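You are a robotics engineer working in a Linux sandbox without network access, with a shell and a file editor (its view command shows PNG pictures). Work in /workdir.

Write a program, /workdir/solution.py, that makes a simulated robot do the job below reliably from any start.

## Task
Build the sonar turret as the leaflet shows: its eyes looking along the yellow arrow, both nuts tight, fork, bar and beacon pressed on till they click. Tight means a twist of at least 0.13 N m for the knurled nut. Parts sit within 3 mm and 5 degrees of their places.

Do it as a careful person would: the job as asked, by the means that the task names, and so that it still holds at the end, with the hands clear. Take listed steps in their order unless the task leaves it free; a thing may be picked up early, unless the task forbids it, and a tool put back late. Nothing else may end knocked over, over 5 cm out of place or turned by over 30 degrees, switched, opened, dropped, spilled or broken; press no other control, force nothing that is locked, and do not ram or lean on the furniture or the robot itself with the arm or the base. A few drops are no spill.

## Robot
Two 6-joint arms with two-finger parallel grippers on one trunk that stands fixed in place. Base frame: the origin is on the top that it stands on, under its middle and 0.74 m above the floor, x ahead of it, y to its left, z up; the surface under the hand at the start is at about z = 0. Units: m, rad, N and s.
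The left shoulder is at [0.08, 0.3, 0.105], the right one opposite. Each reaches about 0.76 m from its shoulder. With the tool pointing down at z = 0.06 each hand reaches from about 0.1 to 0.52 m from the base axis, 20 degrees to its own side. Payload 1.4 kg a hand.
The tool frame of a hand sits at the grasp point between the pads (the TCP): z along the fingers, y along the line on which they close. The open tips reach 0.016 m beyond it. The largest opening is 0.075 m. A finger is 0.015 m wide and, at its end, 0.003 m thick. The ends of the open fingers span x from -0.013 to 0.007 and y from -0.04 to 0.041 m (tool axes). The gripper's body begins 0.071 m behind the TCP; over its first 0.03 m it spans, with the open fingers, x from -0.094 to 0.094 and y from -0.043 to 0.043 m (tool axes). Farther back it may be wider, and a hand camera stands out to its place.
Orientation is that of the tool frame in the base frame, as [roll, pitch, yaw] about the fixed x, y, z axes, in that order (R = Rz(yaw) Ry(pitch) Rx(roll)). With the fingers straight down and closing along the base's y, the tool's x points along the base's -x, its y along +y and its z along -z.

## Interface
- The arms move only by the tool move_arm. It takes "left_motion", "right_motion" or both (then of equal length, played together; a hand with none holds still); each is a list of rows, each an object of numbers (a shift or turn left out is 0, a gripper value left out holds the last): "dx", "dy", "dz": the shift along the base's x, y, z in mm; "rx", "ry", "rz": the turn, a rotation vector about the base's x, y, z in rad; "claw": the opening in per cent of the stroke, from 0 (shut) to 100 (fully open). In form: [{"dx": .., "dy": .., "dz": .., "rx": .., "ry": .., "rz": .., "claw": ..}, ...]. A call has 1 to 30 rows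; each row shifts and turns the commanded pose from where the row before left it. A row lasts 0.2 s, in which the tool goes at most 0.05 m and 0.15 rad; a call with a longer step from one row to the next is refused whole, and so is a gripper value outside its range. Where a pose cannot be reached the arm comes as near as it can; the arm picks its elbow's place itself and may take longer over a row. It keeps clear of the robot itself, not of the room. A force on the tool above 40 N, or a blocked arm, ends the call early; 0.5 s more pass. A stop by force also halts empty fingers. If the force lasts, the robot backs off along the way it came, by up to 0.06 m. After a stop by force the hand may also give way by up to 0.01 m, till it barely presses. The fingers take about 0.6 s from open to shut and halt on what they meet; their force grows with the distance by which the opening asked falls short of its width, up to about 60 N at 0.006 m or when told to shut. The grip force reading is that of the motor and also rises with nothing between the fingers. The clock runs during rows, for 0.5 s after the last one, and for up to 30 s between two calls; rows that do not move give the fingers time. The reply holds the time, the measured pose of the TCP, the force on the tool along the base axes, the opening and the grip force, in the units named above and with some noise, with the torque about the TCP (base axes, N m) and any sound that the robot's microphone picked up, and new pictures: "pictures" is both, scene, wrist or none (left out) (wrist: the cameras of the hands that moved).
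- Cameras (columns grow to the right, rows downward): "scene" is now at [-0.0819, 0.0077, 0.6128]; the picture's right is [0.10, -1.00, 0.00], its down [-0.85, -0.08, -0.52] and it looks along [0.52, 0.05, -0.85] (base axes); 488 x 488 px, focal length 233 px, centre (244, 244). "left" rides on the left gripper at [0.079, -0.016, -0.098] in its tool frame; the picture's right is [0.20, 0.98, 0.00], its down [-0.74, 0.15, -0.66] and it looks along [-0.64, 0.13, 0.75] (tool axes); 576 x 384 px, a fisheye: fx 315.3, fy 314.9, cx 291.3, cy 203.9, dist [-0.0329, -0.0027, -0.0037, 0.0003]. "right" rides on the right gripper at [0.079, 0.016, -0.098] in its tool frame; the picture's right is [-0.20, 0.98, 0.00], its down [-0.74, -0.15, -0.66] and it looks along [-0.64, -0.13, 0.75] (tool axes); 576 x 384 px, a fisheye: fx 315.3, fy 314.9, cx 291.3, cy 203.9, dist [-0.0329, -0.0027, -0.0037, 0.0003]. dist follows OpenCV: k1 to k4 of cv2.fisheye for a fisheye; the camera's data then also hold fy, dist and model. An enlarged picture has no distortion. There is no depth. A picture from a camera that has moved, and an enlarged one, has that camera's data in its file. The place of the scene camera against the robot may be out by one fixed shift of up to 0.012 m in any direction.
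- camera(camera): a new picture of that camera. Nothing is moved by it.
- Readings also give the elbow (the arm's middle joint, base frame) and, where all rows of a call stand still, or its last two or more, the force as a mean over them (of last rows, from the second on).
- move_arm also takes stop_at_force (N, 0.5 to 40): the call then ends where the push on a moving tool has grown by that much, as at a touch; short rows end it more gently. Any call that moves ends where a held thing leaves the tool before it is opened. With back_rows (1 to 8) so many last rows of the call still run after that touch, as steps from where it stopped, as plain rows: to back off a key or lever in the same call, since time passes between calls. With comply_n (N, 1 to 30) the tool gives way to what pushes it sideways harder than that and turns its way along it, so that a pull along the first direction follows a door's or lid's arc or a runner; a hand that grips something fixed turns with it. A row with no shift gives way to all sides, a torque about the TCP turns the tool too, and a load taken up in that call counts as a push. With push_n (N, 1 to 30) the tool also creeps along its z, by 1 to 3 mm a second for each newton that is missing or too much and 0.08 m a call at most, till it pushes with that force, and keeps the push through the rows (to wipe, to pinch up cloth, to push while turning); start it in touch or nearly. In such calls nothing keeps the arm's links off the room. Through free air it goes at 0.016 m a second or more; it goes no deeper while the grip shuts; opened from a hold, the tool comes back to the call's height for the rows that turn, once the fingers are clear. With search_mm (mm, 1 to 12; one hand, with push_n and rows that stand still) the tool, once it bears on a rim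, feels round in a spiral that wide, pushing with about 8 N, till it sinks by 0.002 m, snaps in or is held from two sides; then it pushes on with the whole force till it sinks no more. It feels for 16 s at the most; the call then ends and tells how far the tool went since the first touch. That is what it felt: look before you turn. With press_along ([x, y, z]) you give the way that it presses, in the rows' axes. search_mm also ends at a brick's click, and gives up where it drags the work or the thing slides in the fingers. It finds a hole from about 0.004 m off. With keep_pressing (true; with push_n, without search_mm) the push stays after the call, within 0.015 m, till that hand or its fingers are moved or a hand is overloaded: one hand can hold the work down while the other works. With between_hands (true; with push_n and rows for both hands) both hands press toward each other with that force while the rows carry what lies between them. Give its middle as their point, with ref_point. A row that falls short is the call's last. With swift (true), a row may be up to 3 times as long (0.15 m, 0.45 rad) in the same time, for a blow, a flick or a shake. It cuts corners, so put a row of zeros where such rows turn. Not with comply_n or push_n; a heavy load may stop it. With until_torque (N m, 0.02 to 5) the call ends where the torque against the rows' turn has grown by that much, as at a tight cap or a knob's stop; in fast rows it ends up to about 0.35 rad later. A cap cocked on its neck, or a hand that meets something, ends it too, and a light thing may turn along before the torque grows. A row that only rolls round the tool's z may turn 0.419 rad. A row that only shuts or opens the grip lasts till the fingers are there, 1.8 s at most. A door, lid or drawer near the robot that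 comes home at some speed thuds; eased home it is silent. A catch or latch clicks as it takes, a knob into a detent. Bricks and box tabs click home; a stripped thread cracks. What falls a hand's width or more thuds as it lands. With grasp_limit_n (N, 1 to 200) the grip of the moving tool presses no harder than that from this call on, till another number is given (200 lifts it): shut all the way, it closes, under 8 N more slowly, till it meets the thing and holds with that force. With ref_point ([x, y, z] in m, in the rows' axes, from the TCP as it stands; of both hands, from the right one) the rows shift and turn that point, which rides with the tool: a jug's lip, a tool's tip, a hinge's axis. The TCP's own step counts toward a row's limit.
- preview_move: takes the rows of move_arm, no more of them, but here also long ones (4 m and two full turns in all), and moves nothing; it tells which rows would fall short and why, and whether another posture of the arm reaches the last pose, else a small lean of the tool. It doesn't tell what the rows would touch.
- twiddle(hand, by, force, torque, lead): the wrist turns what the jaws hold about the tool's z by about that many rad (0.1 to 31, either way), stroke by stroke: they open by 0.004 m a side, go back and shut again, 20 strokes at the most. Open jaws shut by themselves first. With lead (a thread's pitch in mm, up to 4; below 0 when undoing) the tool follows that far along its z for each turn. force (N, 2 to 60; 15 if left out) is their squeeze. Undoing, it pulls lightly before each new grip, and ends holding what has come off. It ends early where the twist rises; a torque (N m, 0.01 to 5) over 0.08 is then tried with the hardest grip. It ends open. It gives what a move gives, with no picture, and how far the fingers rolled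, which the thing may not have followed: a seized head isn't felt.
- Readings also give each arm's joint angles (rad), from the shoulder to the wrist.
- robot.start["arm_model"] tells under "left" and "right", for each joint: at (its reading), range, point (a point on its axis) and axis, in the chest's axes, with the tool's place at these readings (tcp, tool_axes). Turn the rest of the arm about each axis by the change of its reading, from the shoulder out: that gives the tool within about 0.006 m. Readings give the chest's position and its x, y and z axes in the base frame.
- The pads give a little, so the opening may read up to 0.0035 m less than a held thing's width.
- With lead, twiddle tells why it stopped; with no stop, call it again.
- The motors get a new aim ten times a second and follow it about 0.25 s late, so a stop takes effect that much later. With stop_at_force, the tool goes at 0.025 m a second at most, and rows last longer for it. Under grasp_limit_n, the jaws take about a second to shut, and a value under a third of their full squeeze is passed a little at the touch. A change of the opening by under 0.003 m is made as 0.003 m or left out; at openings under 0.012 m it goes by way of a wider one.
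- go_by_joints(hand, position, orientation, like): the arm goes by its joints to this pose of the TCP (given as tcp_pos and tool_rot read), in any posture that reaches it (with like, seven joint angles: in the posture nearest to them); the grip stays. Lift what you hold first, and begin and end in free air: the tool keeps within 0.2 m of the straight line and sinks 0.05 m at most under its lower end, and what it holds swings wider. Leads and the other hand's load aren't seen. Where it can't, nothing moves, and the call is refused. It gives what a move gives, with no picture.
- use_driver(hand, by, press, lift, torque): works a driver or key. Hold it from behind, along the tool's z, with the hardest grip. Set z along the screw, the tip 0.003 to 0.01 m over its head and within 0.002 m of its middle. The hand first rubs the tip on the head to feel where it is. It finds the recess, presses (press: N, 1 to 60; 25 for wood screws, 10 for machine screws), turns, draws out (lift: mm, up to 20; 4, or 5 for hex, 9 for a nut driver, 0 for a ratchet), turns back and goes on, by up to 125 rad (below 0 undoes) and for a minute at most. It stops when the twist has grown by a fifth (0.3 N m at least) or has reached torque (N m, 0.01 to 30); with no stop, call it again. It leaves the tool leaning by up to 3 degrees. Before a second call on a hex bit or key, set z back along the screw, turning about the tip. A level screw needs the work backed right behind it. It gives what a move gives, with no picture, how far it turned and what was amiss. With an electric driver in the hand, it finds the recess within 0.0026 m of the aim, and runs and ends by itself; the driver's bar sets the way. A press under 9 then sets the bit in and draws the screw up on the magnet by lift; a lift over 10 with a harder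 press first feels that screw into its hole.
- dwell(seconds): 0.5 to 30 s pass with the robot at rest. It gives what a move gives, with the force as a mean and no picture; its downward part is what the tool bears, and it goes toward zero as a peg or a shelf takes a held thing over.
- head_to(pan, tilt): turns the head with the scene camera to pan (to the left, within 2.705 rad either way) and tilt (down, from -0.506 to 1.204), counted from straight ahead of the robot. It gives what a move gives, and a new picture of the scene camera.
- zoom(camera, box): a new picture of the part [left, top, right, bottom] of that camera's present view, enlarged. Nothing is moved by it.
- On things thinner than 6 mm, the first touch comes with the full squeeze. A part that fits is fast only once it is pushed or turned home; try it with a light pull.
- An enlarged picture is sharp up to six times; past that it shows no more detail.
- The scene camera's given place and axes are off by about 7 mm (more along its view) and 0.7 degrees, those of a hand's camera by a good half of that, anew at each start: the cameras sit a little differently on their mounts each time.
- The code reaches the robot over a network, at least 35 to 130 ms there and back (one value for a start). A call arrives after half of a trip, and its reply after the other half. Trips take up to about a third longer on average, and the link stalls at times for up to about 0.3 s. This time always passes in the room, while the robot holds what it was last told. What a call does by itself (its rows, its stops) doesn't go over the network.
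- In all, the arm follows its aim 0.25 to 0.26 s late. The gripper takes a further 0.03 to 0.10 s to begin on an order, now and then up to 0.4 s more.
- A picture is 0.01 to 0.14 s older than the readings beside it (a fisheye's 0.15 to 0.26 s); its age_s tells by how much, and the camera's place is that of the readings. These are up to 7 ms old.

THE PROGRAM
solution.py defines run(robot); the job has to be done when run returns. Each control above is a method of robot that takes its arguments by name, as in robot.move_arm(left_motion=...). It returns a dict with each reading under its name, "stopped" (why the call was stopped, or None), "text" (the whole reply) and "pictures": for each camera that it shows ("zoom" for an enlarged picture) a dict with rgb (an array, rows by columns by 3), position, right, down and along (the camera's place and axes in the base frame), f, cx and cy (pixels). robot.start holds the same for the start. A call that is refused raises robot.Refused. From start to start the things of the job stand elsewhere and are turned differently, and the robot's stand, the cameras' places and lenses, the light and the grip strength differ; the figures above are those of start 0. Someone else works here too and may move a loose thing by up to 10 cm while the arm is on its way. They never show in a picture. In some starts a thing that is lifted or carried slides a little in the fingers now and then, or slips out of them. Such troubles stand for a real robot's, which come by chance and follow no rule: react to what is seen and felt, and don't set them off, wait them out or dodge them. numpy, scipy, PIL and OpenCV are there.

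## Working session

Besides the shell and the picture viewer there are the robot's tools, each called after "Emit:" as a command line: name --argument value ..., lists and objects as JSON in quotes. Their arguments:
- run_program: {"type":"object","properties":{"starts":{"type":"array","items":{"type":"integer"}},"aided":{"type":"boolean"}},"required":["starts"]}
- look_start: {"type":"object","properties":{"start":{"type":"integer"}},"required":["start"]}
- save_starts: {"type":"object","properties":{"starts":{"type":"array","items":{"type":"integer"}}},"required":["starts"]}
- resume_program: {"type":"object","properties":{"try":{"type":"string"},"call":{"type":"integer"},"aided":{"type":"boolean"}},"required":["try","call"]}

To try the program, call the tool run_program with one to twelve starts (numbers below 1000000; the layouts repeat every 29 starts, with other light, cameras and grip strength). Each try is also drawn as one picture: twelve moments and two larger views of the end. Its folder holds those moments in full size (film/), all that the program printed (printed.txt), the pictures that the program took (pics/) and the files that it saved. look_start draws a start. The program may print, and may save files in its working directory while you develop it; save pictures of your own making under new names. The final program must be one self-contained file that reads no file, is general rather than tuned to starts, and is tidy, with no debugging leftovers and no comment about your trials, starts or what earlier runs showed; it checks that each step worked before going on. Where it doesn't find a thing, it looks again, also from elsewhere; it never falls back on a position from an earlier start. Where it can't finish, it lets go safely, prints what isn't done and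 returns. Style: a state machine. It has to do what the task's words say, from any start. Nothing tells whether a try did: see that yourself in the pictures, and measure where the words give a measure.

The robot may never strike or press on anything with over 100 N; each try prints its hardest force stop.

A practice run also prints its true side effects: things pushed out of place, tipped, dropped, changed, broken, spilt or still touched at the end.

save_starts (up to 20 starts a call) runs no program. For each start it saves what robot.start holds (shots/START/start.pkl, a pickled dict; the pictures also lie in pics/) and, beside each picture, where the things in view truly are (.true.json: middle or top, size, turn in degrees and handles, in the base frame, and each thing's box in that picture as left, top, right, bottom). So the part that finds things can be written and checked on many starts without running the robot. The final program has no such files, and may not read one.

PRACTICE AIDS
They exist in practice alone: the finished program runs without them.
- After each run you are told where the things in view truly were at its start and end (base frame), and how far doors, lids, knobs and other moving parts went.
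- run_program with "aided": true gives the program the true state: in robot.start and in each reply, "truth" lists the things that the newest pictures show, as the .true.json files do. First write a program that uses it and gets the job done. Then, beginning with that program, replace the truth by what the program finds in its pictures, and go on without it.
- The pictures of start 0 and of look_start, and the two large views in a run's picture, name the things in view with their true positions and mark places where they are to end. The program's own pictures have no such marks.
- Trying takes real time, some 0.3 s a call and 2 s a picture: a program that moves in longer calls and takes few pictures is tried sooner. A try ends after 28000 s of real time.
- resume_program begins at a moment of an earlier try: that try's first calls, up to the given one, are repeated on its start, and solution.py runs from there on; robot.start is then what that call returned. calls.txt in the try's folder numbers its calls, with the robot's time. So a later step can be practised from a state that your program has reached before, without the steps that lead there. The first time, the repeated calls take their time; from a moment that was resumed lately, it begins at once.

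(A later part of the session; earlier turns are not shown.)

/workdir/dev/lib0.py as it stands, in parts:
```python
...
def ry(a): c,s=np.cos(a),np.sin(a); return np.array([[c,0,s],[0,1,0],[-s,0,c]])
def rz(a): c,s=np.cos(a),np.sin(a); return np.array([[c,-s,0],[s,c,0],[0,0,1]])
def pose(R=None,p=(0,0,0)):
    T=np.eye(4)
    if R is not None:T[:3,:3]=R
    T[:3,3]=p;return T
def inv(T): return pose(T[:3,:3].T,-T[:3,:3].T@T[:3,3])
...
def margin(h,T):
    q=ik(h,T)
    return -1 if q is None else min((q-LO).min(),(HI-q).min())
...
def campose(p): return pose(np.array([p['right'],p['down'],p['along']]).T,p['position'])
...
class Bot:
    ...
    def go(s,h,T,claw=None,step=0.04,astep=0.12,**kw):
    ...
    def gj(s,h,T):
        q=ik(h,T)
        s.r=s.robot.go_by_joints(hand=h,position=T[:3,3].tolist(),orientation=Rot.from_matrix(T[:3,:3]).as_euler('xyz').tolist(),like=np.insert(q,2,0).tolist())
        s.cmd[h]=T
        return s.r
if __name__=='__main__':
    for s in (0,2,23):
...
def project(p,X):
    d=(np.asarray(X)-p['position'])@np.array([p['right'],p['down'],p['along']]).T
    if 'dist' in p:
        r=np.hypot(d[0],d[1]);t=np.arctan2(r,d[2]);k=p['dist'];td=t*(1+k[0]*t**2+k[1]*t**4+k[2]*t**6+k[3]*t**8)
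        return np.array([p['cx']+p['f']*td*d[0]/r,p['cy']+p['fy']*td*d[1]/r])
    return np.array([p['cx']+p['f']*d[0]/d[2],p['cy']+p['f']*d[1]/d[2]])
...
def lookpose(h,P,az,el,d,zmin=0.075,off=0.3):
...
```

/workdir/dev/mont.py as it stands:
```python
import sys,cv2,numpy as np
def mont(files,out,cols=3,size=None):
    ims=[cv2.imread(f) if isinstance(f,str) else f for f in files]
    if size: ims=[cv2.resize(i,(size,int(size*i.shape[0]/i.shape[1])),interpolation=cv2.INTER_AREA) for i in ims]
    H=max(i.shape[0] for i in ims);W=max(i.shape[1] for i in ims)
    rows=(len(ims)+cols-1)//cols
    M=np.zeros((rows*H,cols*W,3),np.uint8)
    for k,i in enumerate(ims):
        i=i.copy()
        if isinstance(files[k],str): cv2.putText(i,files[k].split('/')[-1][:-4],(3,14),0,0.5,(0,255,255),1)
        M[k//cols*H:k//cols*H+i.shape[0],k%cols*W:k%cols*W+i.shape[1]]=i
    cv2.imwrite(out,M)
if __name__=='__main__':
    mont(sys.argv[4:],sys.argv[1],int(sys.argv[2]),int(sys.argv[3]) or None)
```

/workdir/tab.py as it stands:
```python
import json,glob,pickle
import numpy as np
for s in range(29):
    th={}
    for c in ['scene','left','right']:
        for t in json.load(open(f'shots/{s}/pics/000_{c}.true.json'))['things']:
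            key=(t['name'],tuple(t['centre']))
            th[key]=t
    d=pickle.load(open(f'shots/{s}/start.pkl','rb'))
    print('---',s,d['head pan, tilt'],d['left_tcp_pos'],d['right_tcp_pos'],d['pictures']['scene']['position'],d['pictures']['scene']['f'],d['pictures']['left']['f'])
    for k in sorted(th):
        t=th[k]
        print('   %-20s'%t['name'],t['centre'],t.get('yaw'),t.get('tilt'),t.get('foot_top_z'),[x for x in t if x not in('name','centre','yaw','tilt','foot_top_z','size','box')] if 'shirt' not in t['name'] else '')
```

View /workdir/pics/m1.png

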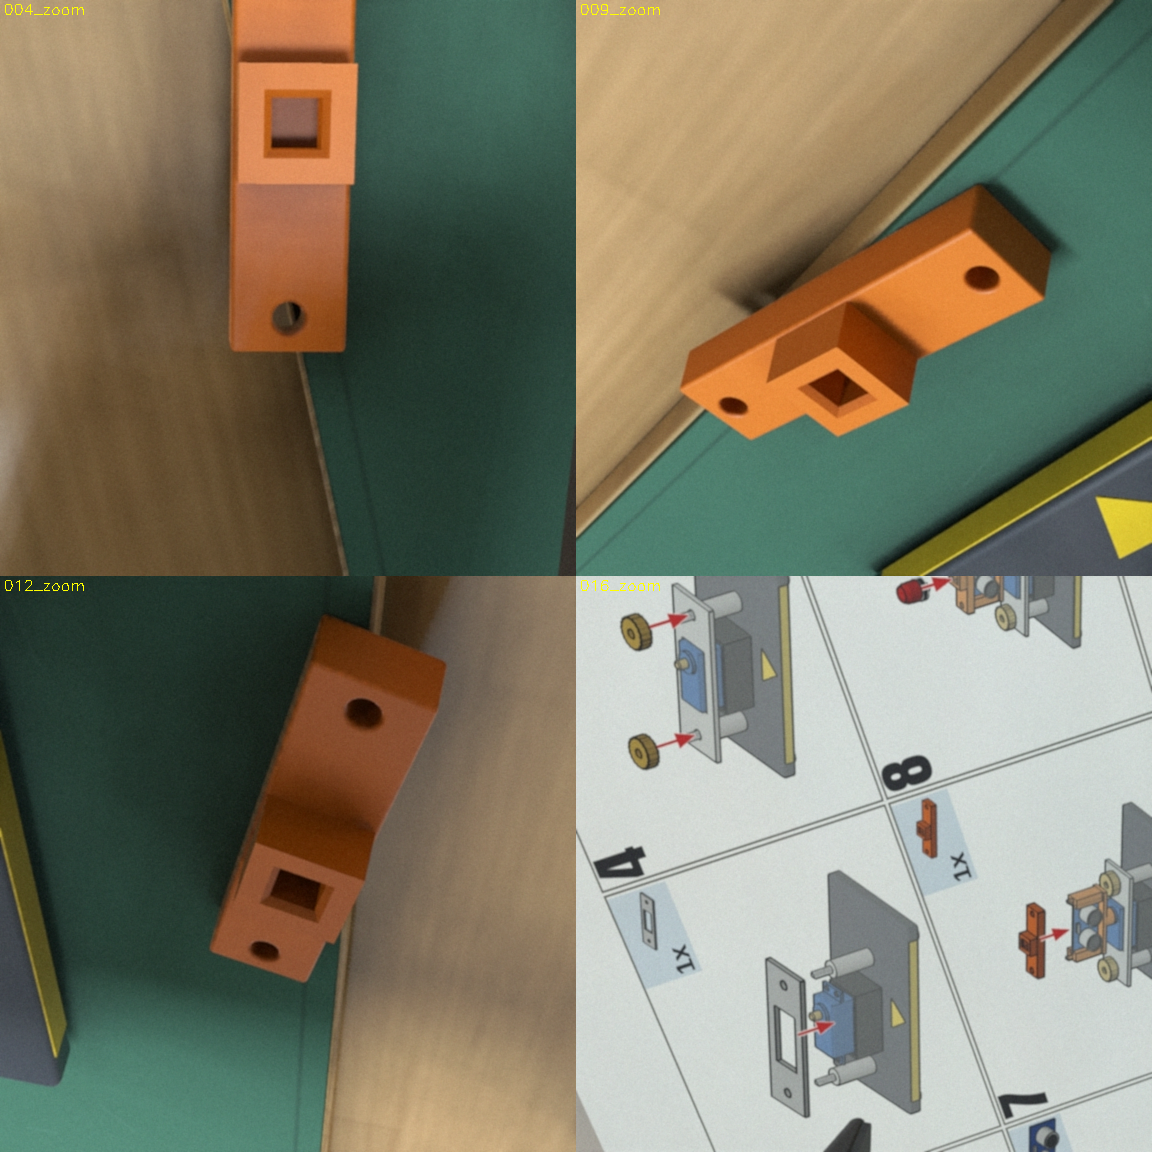

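View /workdir/pics/m2.png

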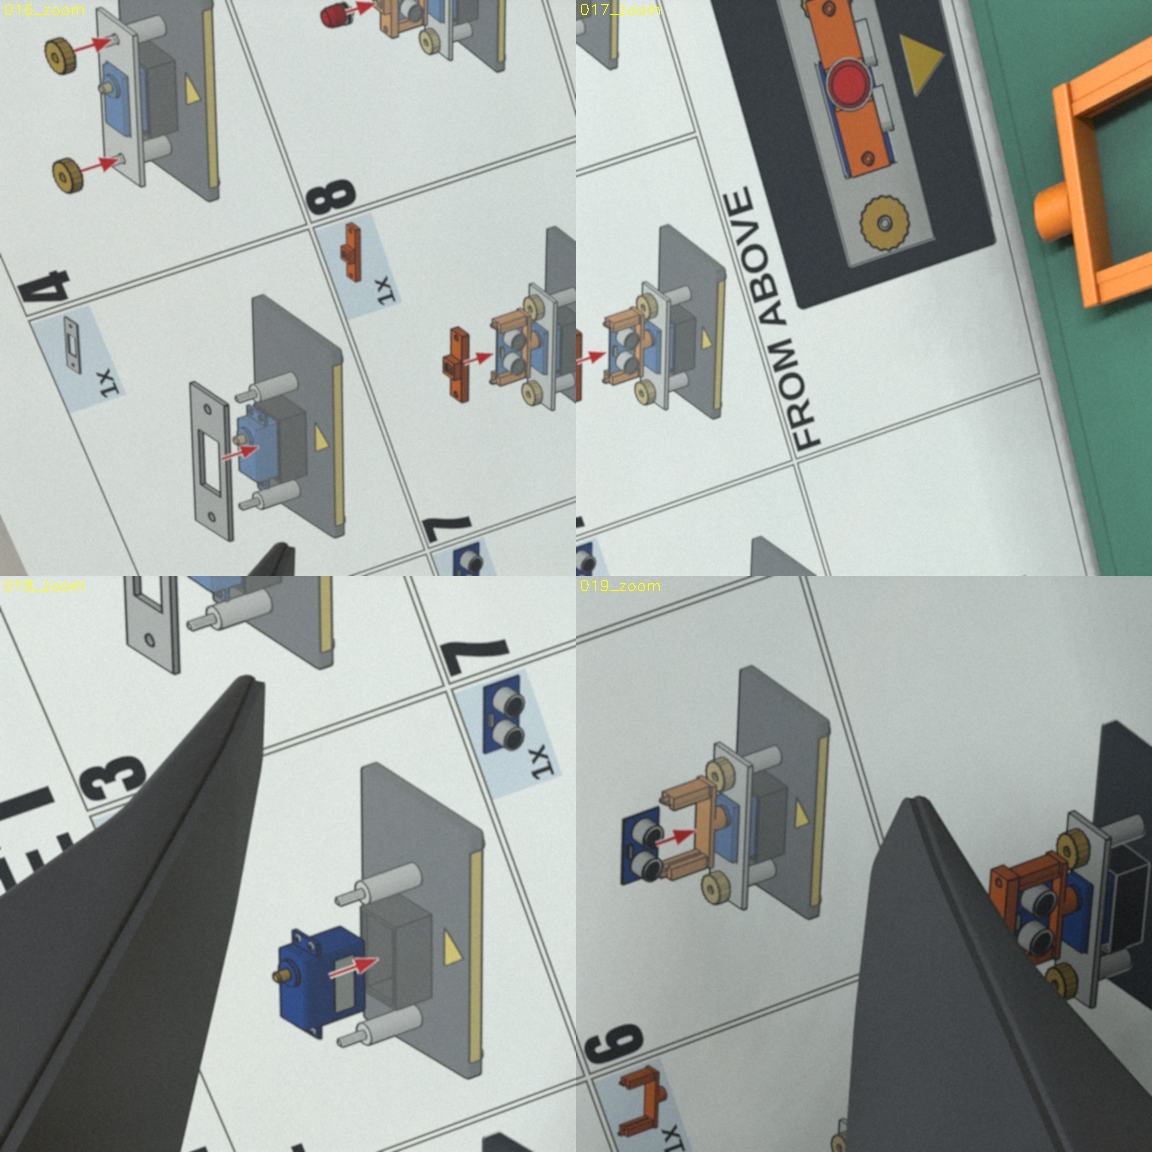

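View /workdir/pics/m3.png

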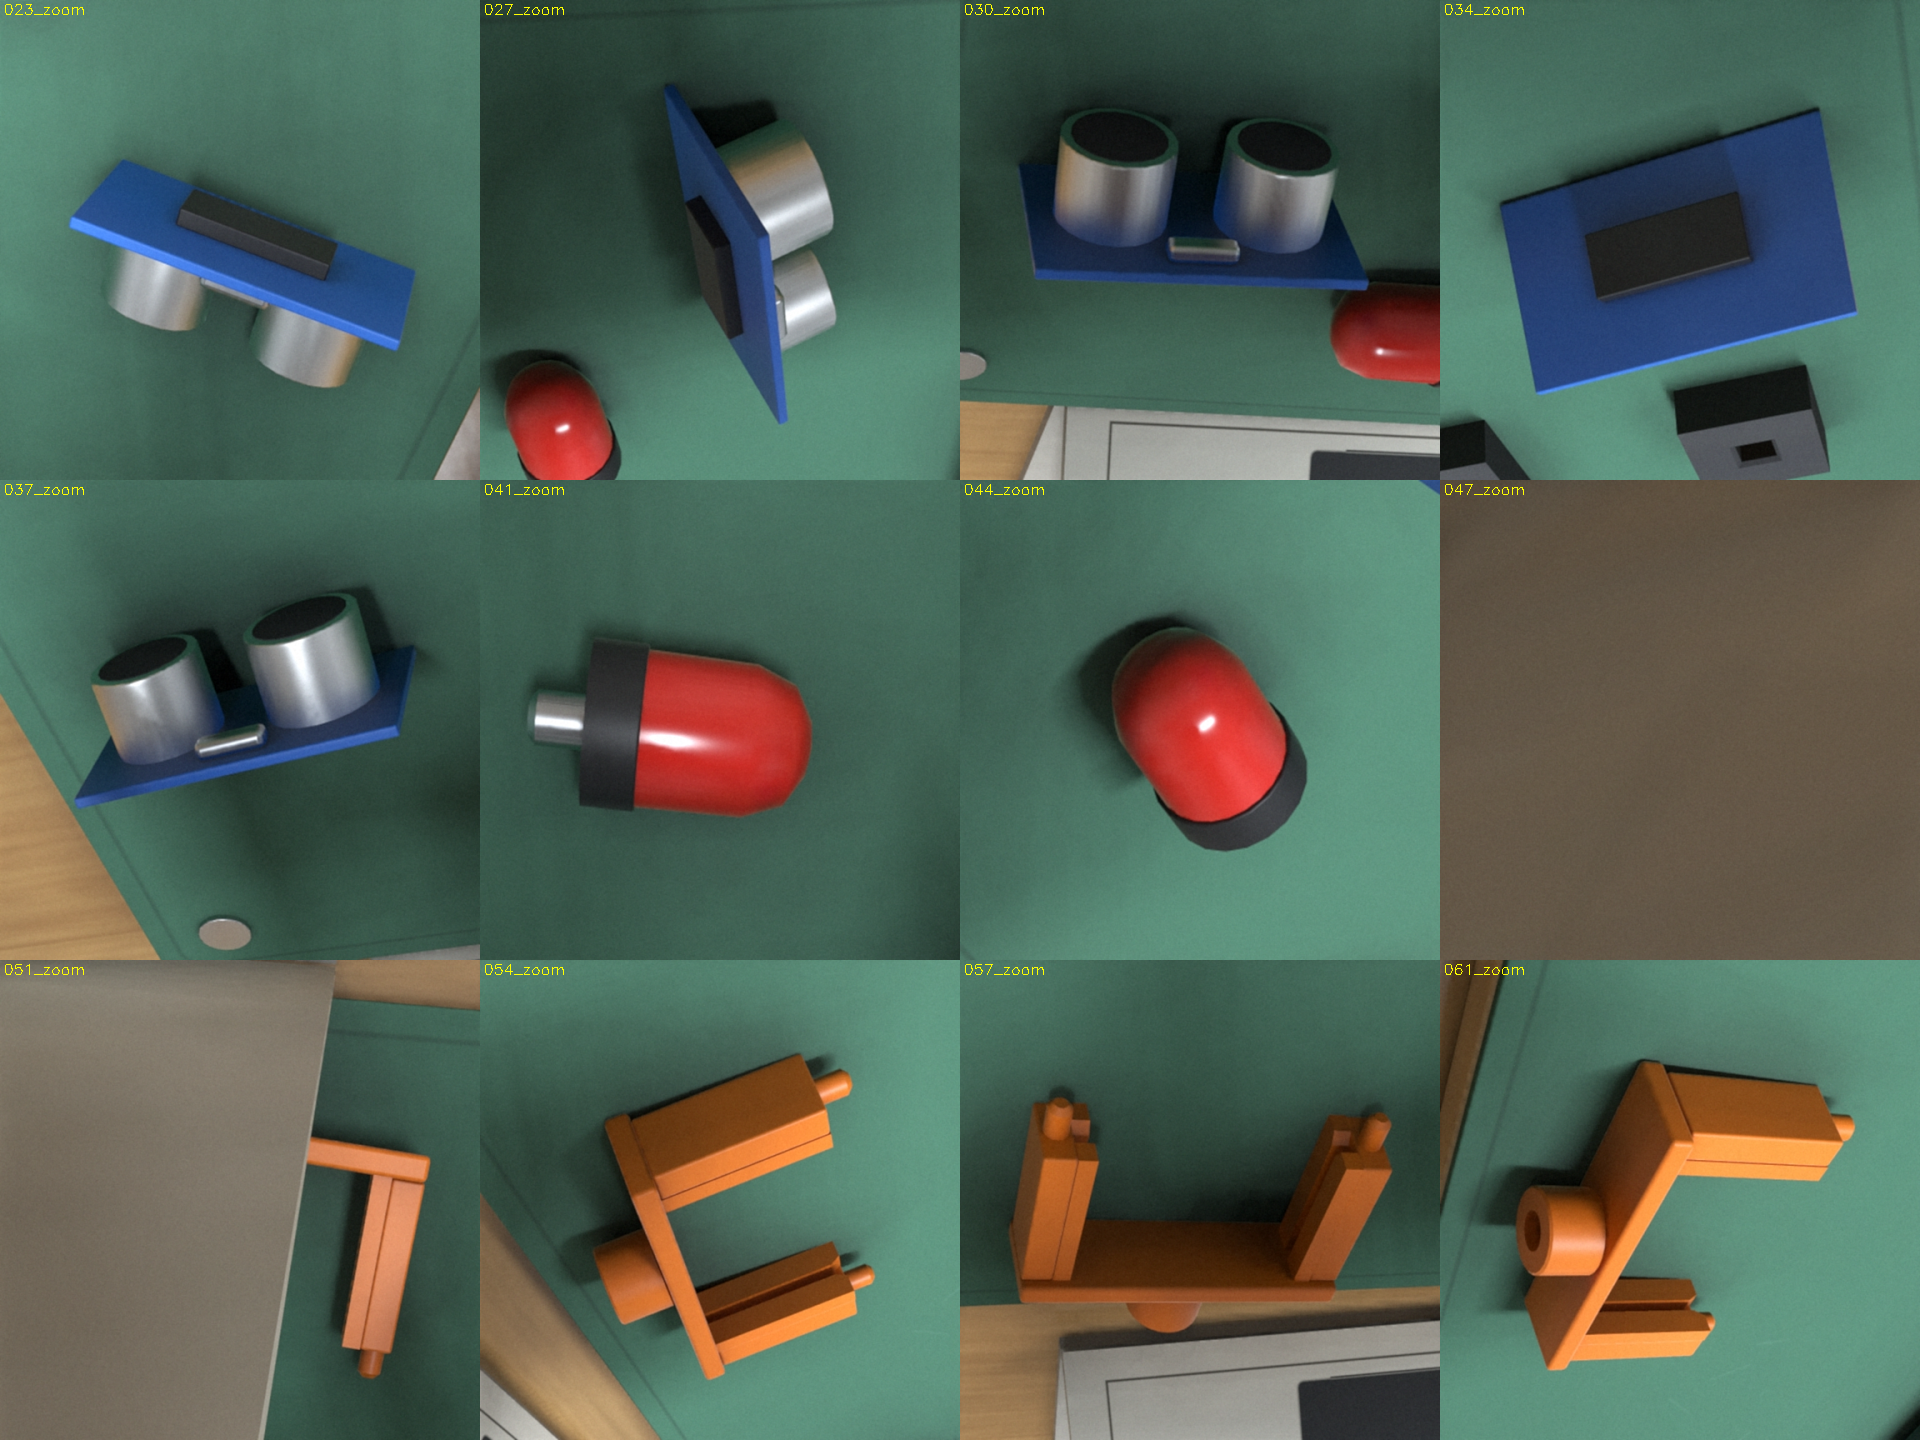

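```bash
cd /workdir
cat > solution.py <<'E'
import sys;sys.path.insert(0,'/workdir/dev')
from lib0 import *
def run(robot):
    b=Bot(robot)
    D=np.diag([-1,1,-1.])
    b.go('left',pose(ry(-0.5)@D,(0.3,0.3,0.2)))
    b.go('right',pose(ry(-0.5)@D,(0.3,-0.3,0.2)))
    C=np.array([0.27,0.12,0.27])
    T=lookpose('right',C,-np.pi/2,0.0,0.33,off=0.3);print(T)
    b.gj('right',T)
    for R,claw in ((ry(-0.8)@D,100),(ry(-0.8)@D,0),(ry(-1.1)@D@rz(1.57),100),(ry(-1.1)@D@rz(-1.57),100),(ry(-1.1)@D@rz(-1.57),0),(rz(-1.57)@ry(-1.57)@D,100)):
        T=pose(R,C-R@np.array([-0.0,0,-0.07]));print(margin('left',T))
        try: b.gj('left',T)
        except robot.Refused as e: print(e);continue
        r=robot.move_arm(left_motion=[{'claw':claw}]*5,pictures='wrist');print(r['left_tcp_pos'],r['left_tool_rot'],r['left_grip_width'])
        robot.zoom(camera='left',box=[150,60,430,340])
        p=robot.camera(camera='right')['pictures']['right'];u,v=project(p,C)
        robot.zoom(camera='right',box=[int(u-125),max(0,int(v-125)),int(u+125),int(v+125)])
E
```

```text
(no output)
```

Emit:
run_program --starts '[3]'

```text
start 3: the program ran to its end; ended at 25 s after 33 calls; force stops 0; side effects: none; picture: runs/009_start3/film.png
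truly, at the start (base frame, m): turret foot middle [0.269, 0.24, 0.041], turned -86.0 degrees; blue pan servo middle [0.145, 0.125, 0.01], turned -90.0 degrees; clamp plate middle [0.307, 0.404, 0.025], turned -86.0 degrees; sonar sensor middle [0.168, 0.315, 0.017], turned -20.0 degrees; knurled nut middle [0.311, 0.52, 0.006], turned 109.0 degrees; knurled nut middle [0.349, 0.154, 0.017], turned 117.0 degrees; sensor fork middle [0.345, 0.075, 0.023], turned 154.0 degrees; top bar middle [0.367, 0.328, 0.019], turned 117.0 degrees; red beacon middle [0.285, 0.02, 0.02], turned 149.0 degrees; leaflet middle [0.544, 0.261, 0.133], turned -86.0 degrees; turret parts board middle [0.313, 0.244, 0.013], turned -86.0 degrees
truly, at the end (base frame, m): turret foot middle [0.269, 0.24, 0.041], turned -86.0 degrees; blue pan servo middle [0.145, 0.125, 0.01], turned -90.0 degrees; clamp plate middle [0.307, 0.404, 0.025], turned -86.0 degrees; sonar sensor middle [0.168, 0.315, 0.017], turned -20.0 degrees; knurled nut middle [0.311, 0.52, 0.006], turned 109.0 degrees; knurled nut middle [0.349, 0.154, 0.017], turned 117.0 degrees; sensor fork middle [0.345, 0.075, 0.023], turned 154.0 degrees; top bar middle [0.367, 0.328, 0.019], turned 117.0 degrees; red beacon middle [0.285, 0.02, 0.02], turned 149.0 degrees; turret parts board middle [0.313, 0.244, 0.013], turned -86.0 degrees; leaflet middle [0.544, 0.261, 0.133], turned -86.0 degrees
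[[ 0.2113 -0.9774  0.0053  0.2695]
 [-0.3972 -0.0809  0.9142 -0.0877]
 [-0.8931 -0.1952 -0.4053  0.304 ]
 [ 0.      0.      0.      1.    ]]
0.5565259574267043
[0.3191, 0.1203, 0.221] [3.138, 0.798, 3.136] 0.075
0.5565259574267043
[0.3195, 0.1198, 0.2208] [3.14, 0.796, 3.138] 0.0
0.6422429450338147
[0.3326, 0.1202, 0.2379] [2.046, 0.001, 1.572] 0.075
0.0276929973654374
[0.3325, 0.1195, 0.239] [-2.04, 0.004, -1.569] 0.075
0.0276929973654374
[0.3322, 0.1197, 0.2385] [-2.04, 0.005, -1.569] 0.0
0.3449303003836096
[0.27, 0.0497, 0.2707] [1.255, 1.569, -0.317] 0.0749
```

```bash
cd /workdir; Z=($(ls runs/009_start3/pics/*zoom.png)); echo ${#Z[@]}; python3 dev/mont.py pics/m1.png 3 0 ${Z[1]} ${Z[3]} ${Z[5]} ${Z[7]} ${Z[9]} ${Z[11]}; python3 dev/mont.py pics/m2.png 2 0 ${Z[0]} ${Z[2]}
```

```text
12
```

View /workdir/pics/m1.png

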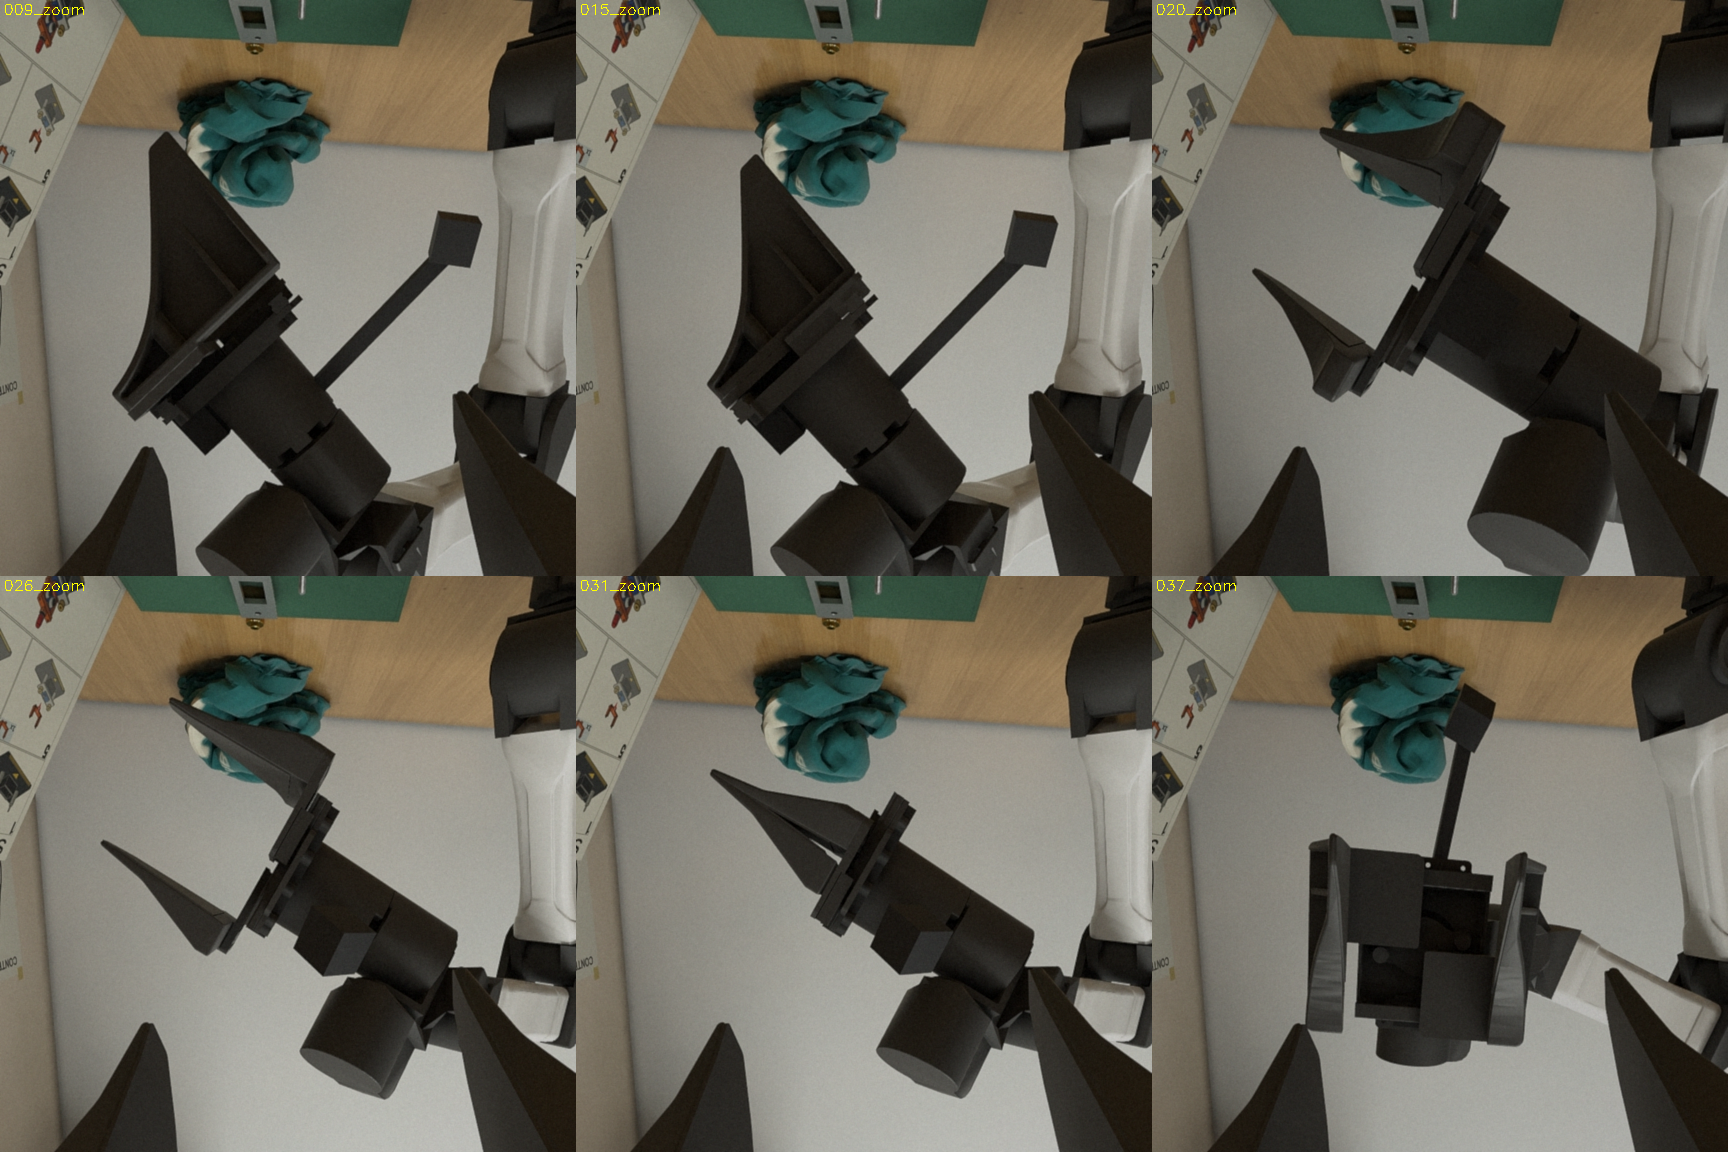

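View /workdir/pics/m2.png

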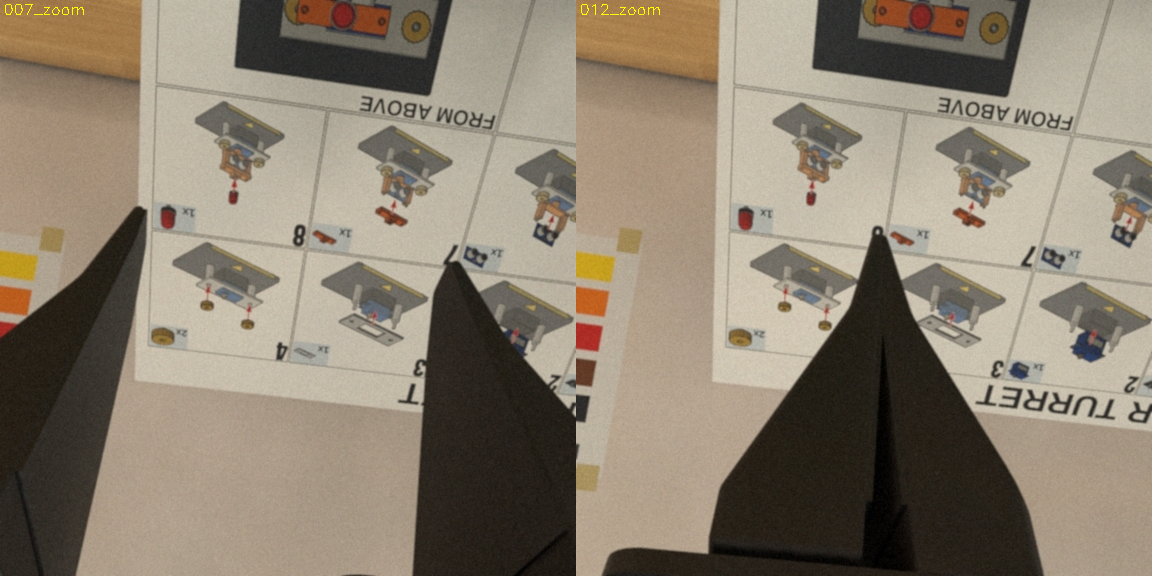

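```bash
cd /workdir; cat > dev/ortho.py <<'E'
import json,cv2,sys
from lib0 import *
def load(f):
    p=json.load(open(f+'.json'));p={k:(np.array(v) if isinstance(v,list) else v) for k,v in p.items()};p['rgb']=cv2.imread(f+'.png')[...,::-1].copy();return p
def ortho(p,T,ax,ay,off,xr,yr,s=4,gain=2.2):
    X,Y=np.meshgrid(np.arange(xr[0]*s,xr[1]*s)/s,np.arange(yr[0]*s,yr[1]*s)/s)
    P=(X[...,None]*np.array(ax)+Y[...,None]*np.array(ay)+np.array(off))/1000
    M=inv(campose(p))@T;C=P@M[:3,:3].T+M[:3,3]
    u=p['cx']+p['f']*C[...,0]/C[...,2]-.5;v=p['cy']+p['f']*C[...,1]/C[...,2]-.5
    im=cv2.remap(p['rgb'],u.astype('f4'),v.astype('f4'),cv2.INTER_CUBIC)
    im=(255*(im/255.)**(1/gain)).astype(np.uint8)[...,::-1].copy()
    for x in range(-200,200,10):
        if xr[0]<=x<xr[1]: cv2.line(im,((x-xr[0])*s,0),((x-xr[0])*s,9999),(0,255,0) if x%50==0 else (90,140,90),1);cv2.putText(im,str(x),((x-xr[0])*s,12),0,.35,(0,0,255))
        if yr[0]<=x<yr[1]: cv2.line(im,(0,(x-yr[0])*s),(9999,(x-yr[0])*s),(0,255,0) if x%50==0 else (90,140,90),1);cv2.putText(im,str(x),(0,(x-yr[0])*s),0,.35,(0,0,255))
    return im
if __name__=='__main__':
    E=lambda p,r:pose(Rot.from_euler('xyz',r).as_matrix(),p)
    a=ortho(load('../runs/009_start3/pics/015_zoom'),E([0.3195, 0.1198, 0.2208],[3.14, 0.796, 3.138]),(1,0,0),(0,0,1),(0,-5,0),(-130,110),(-210,40))
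    b=ortho(load('../runs/009_start3/pics/026_zoom'),E([0.3325, 0.1195, 0.239],[-2.04, 0.004, -1.569]),(0,1,0),(0,0,1),(0,0,0),(-90,90),(-210,40))
    cv2.imwrite('../pics/m1.png',np.hstack([a,b]))
E
cd dev; python3 ortho.py
```

```text
(no output)
```

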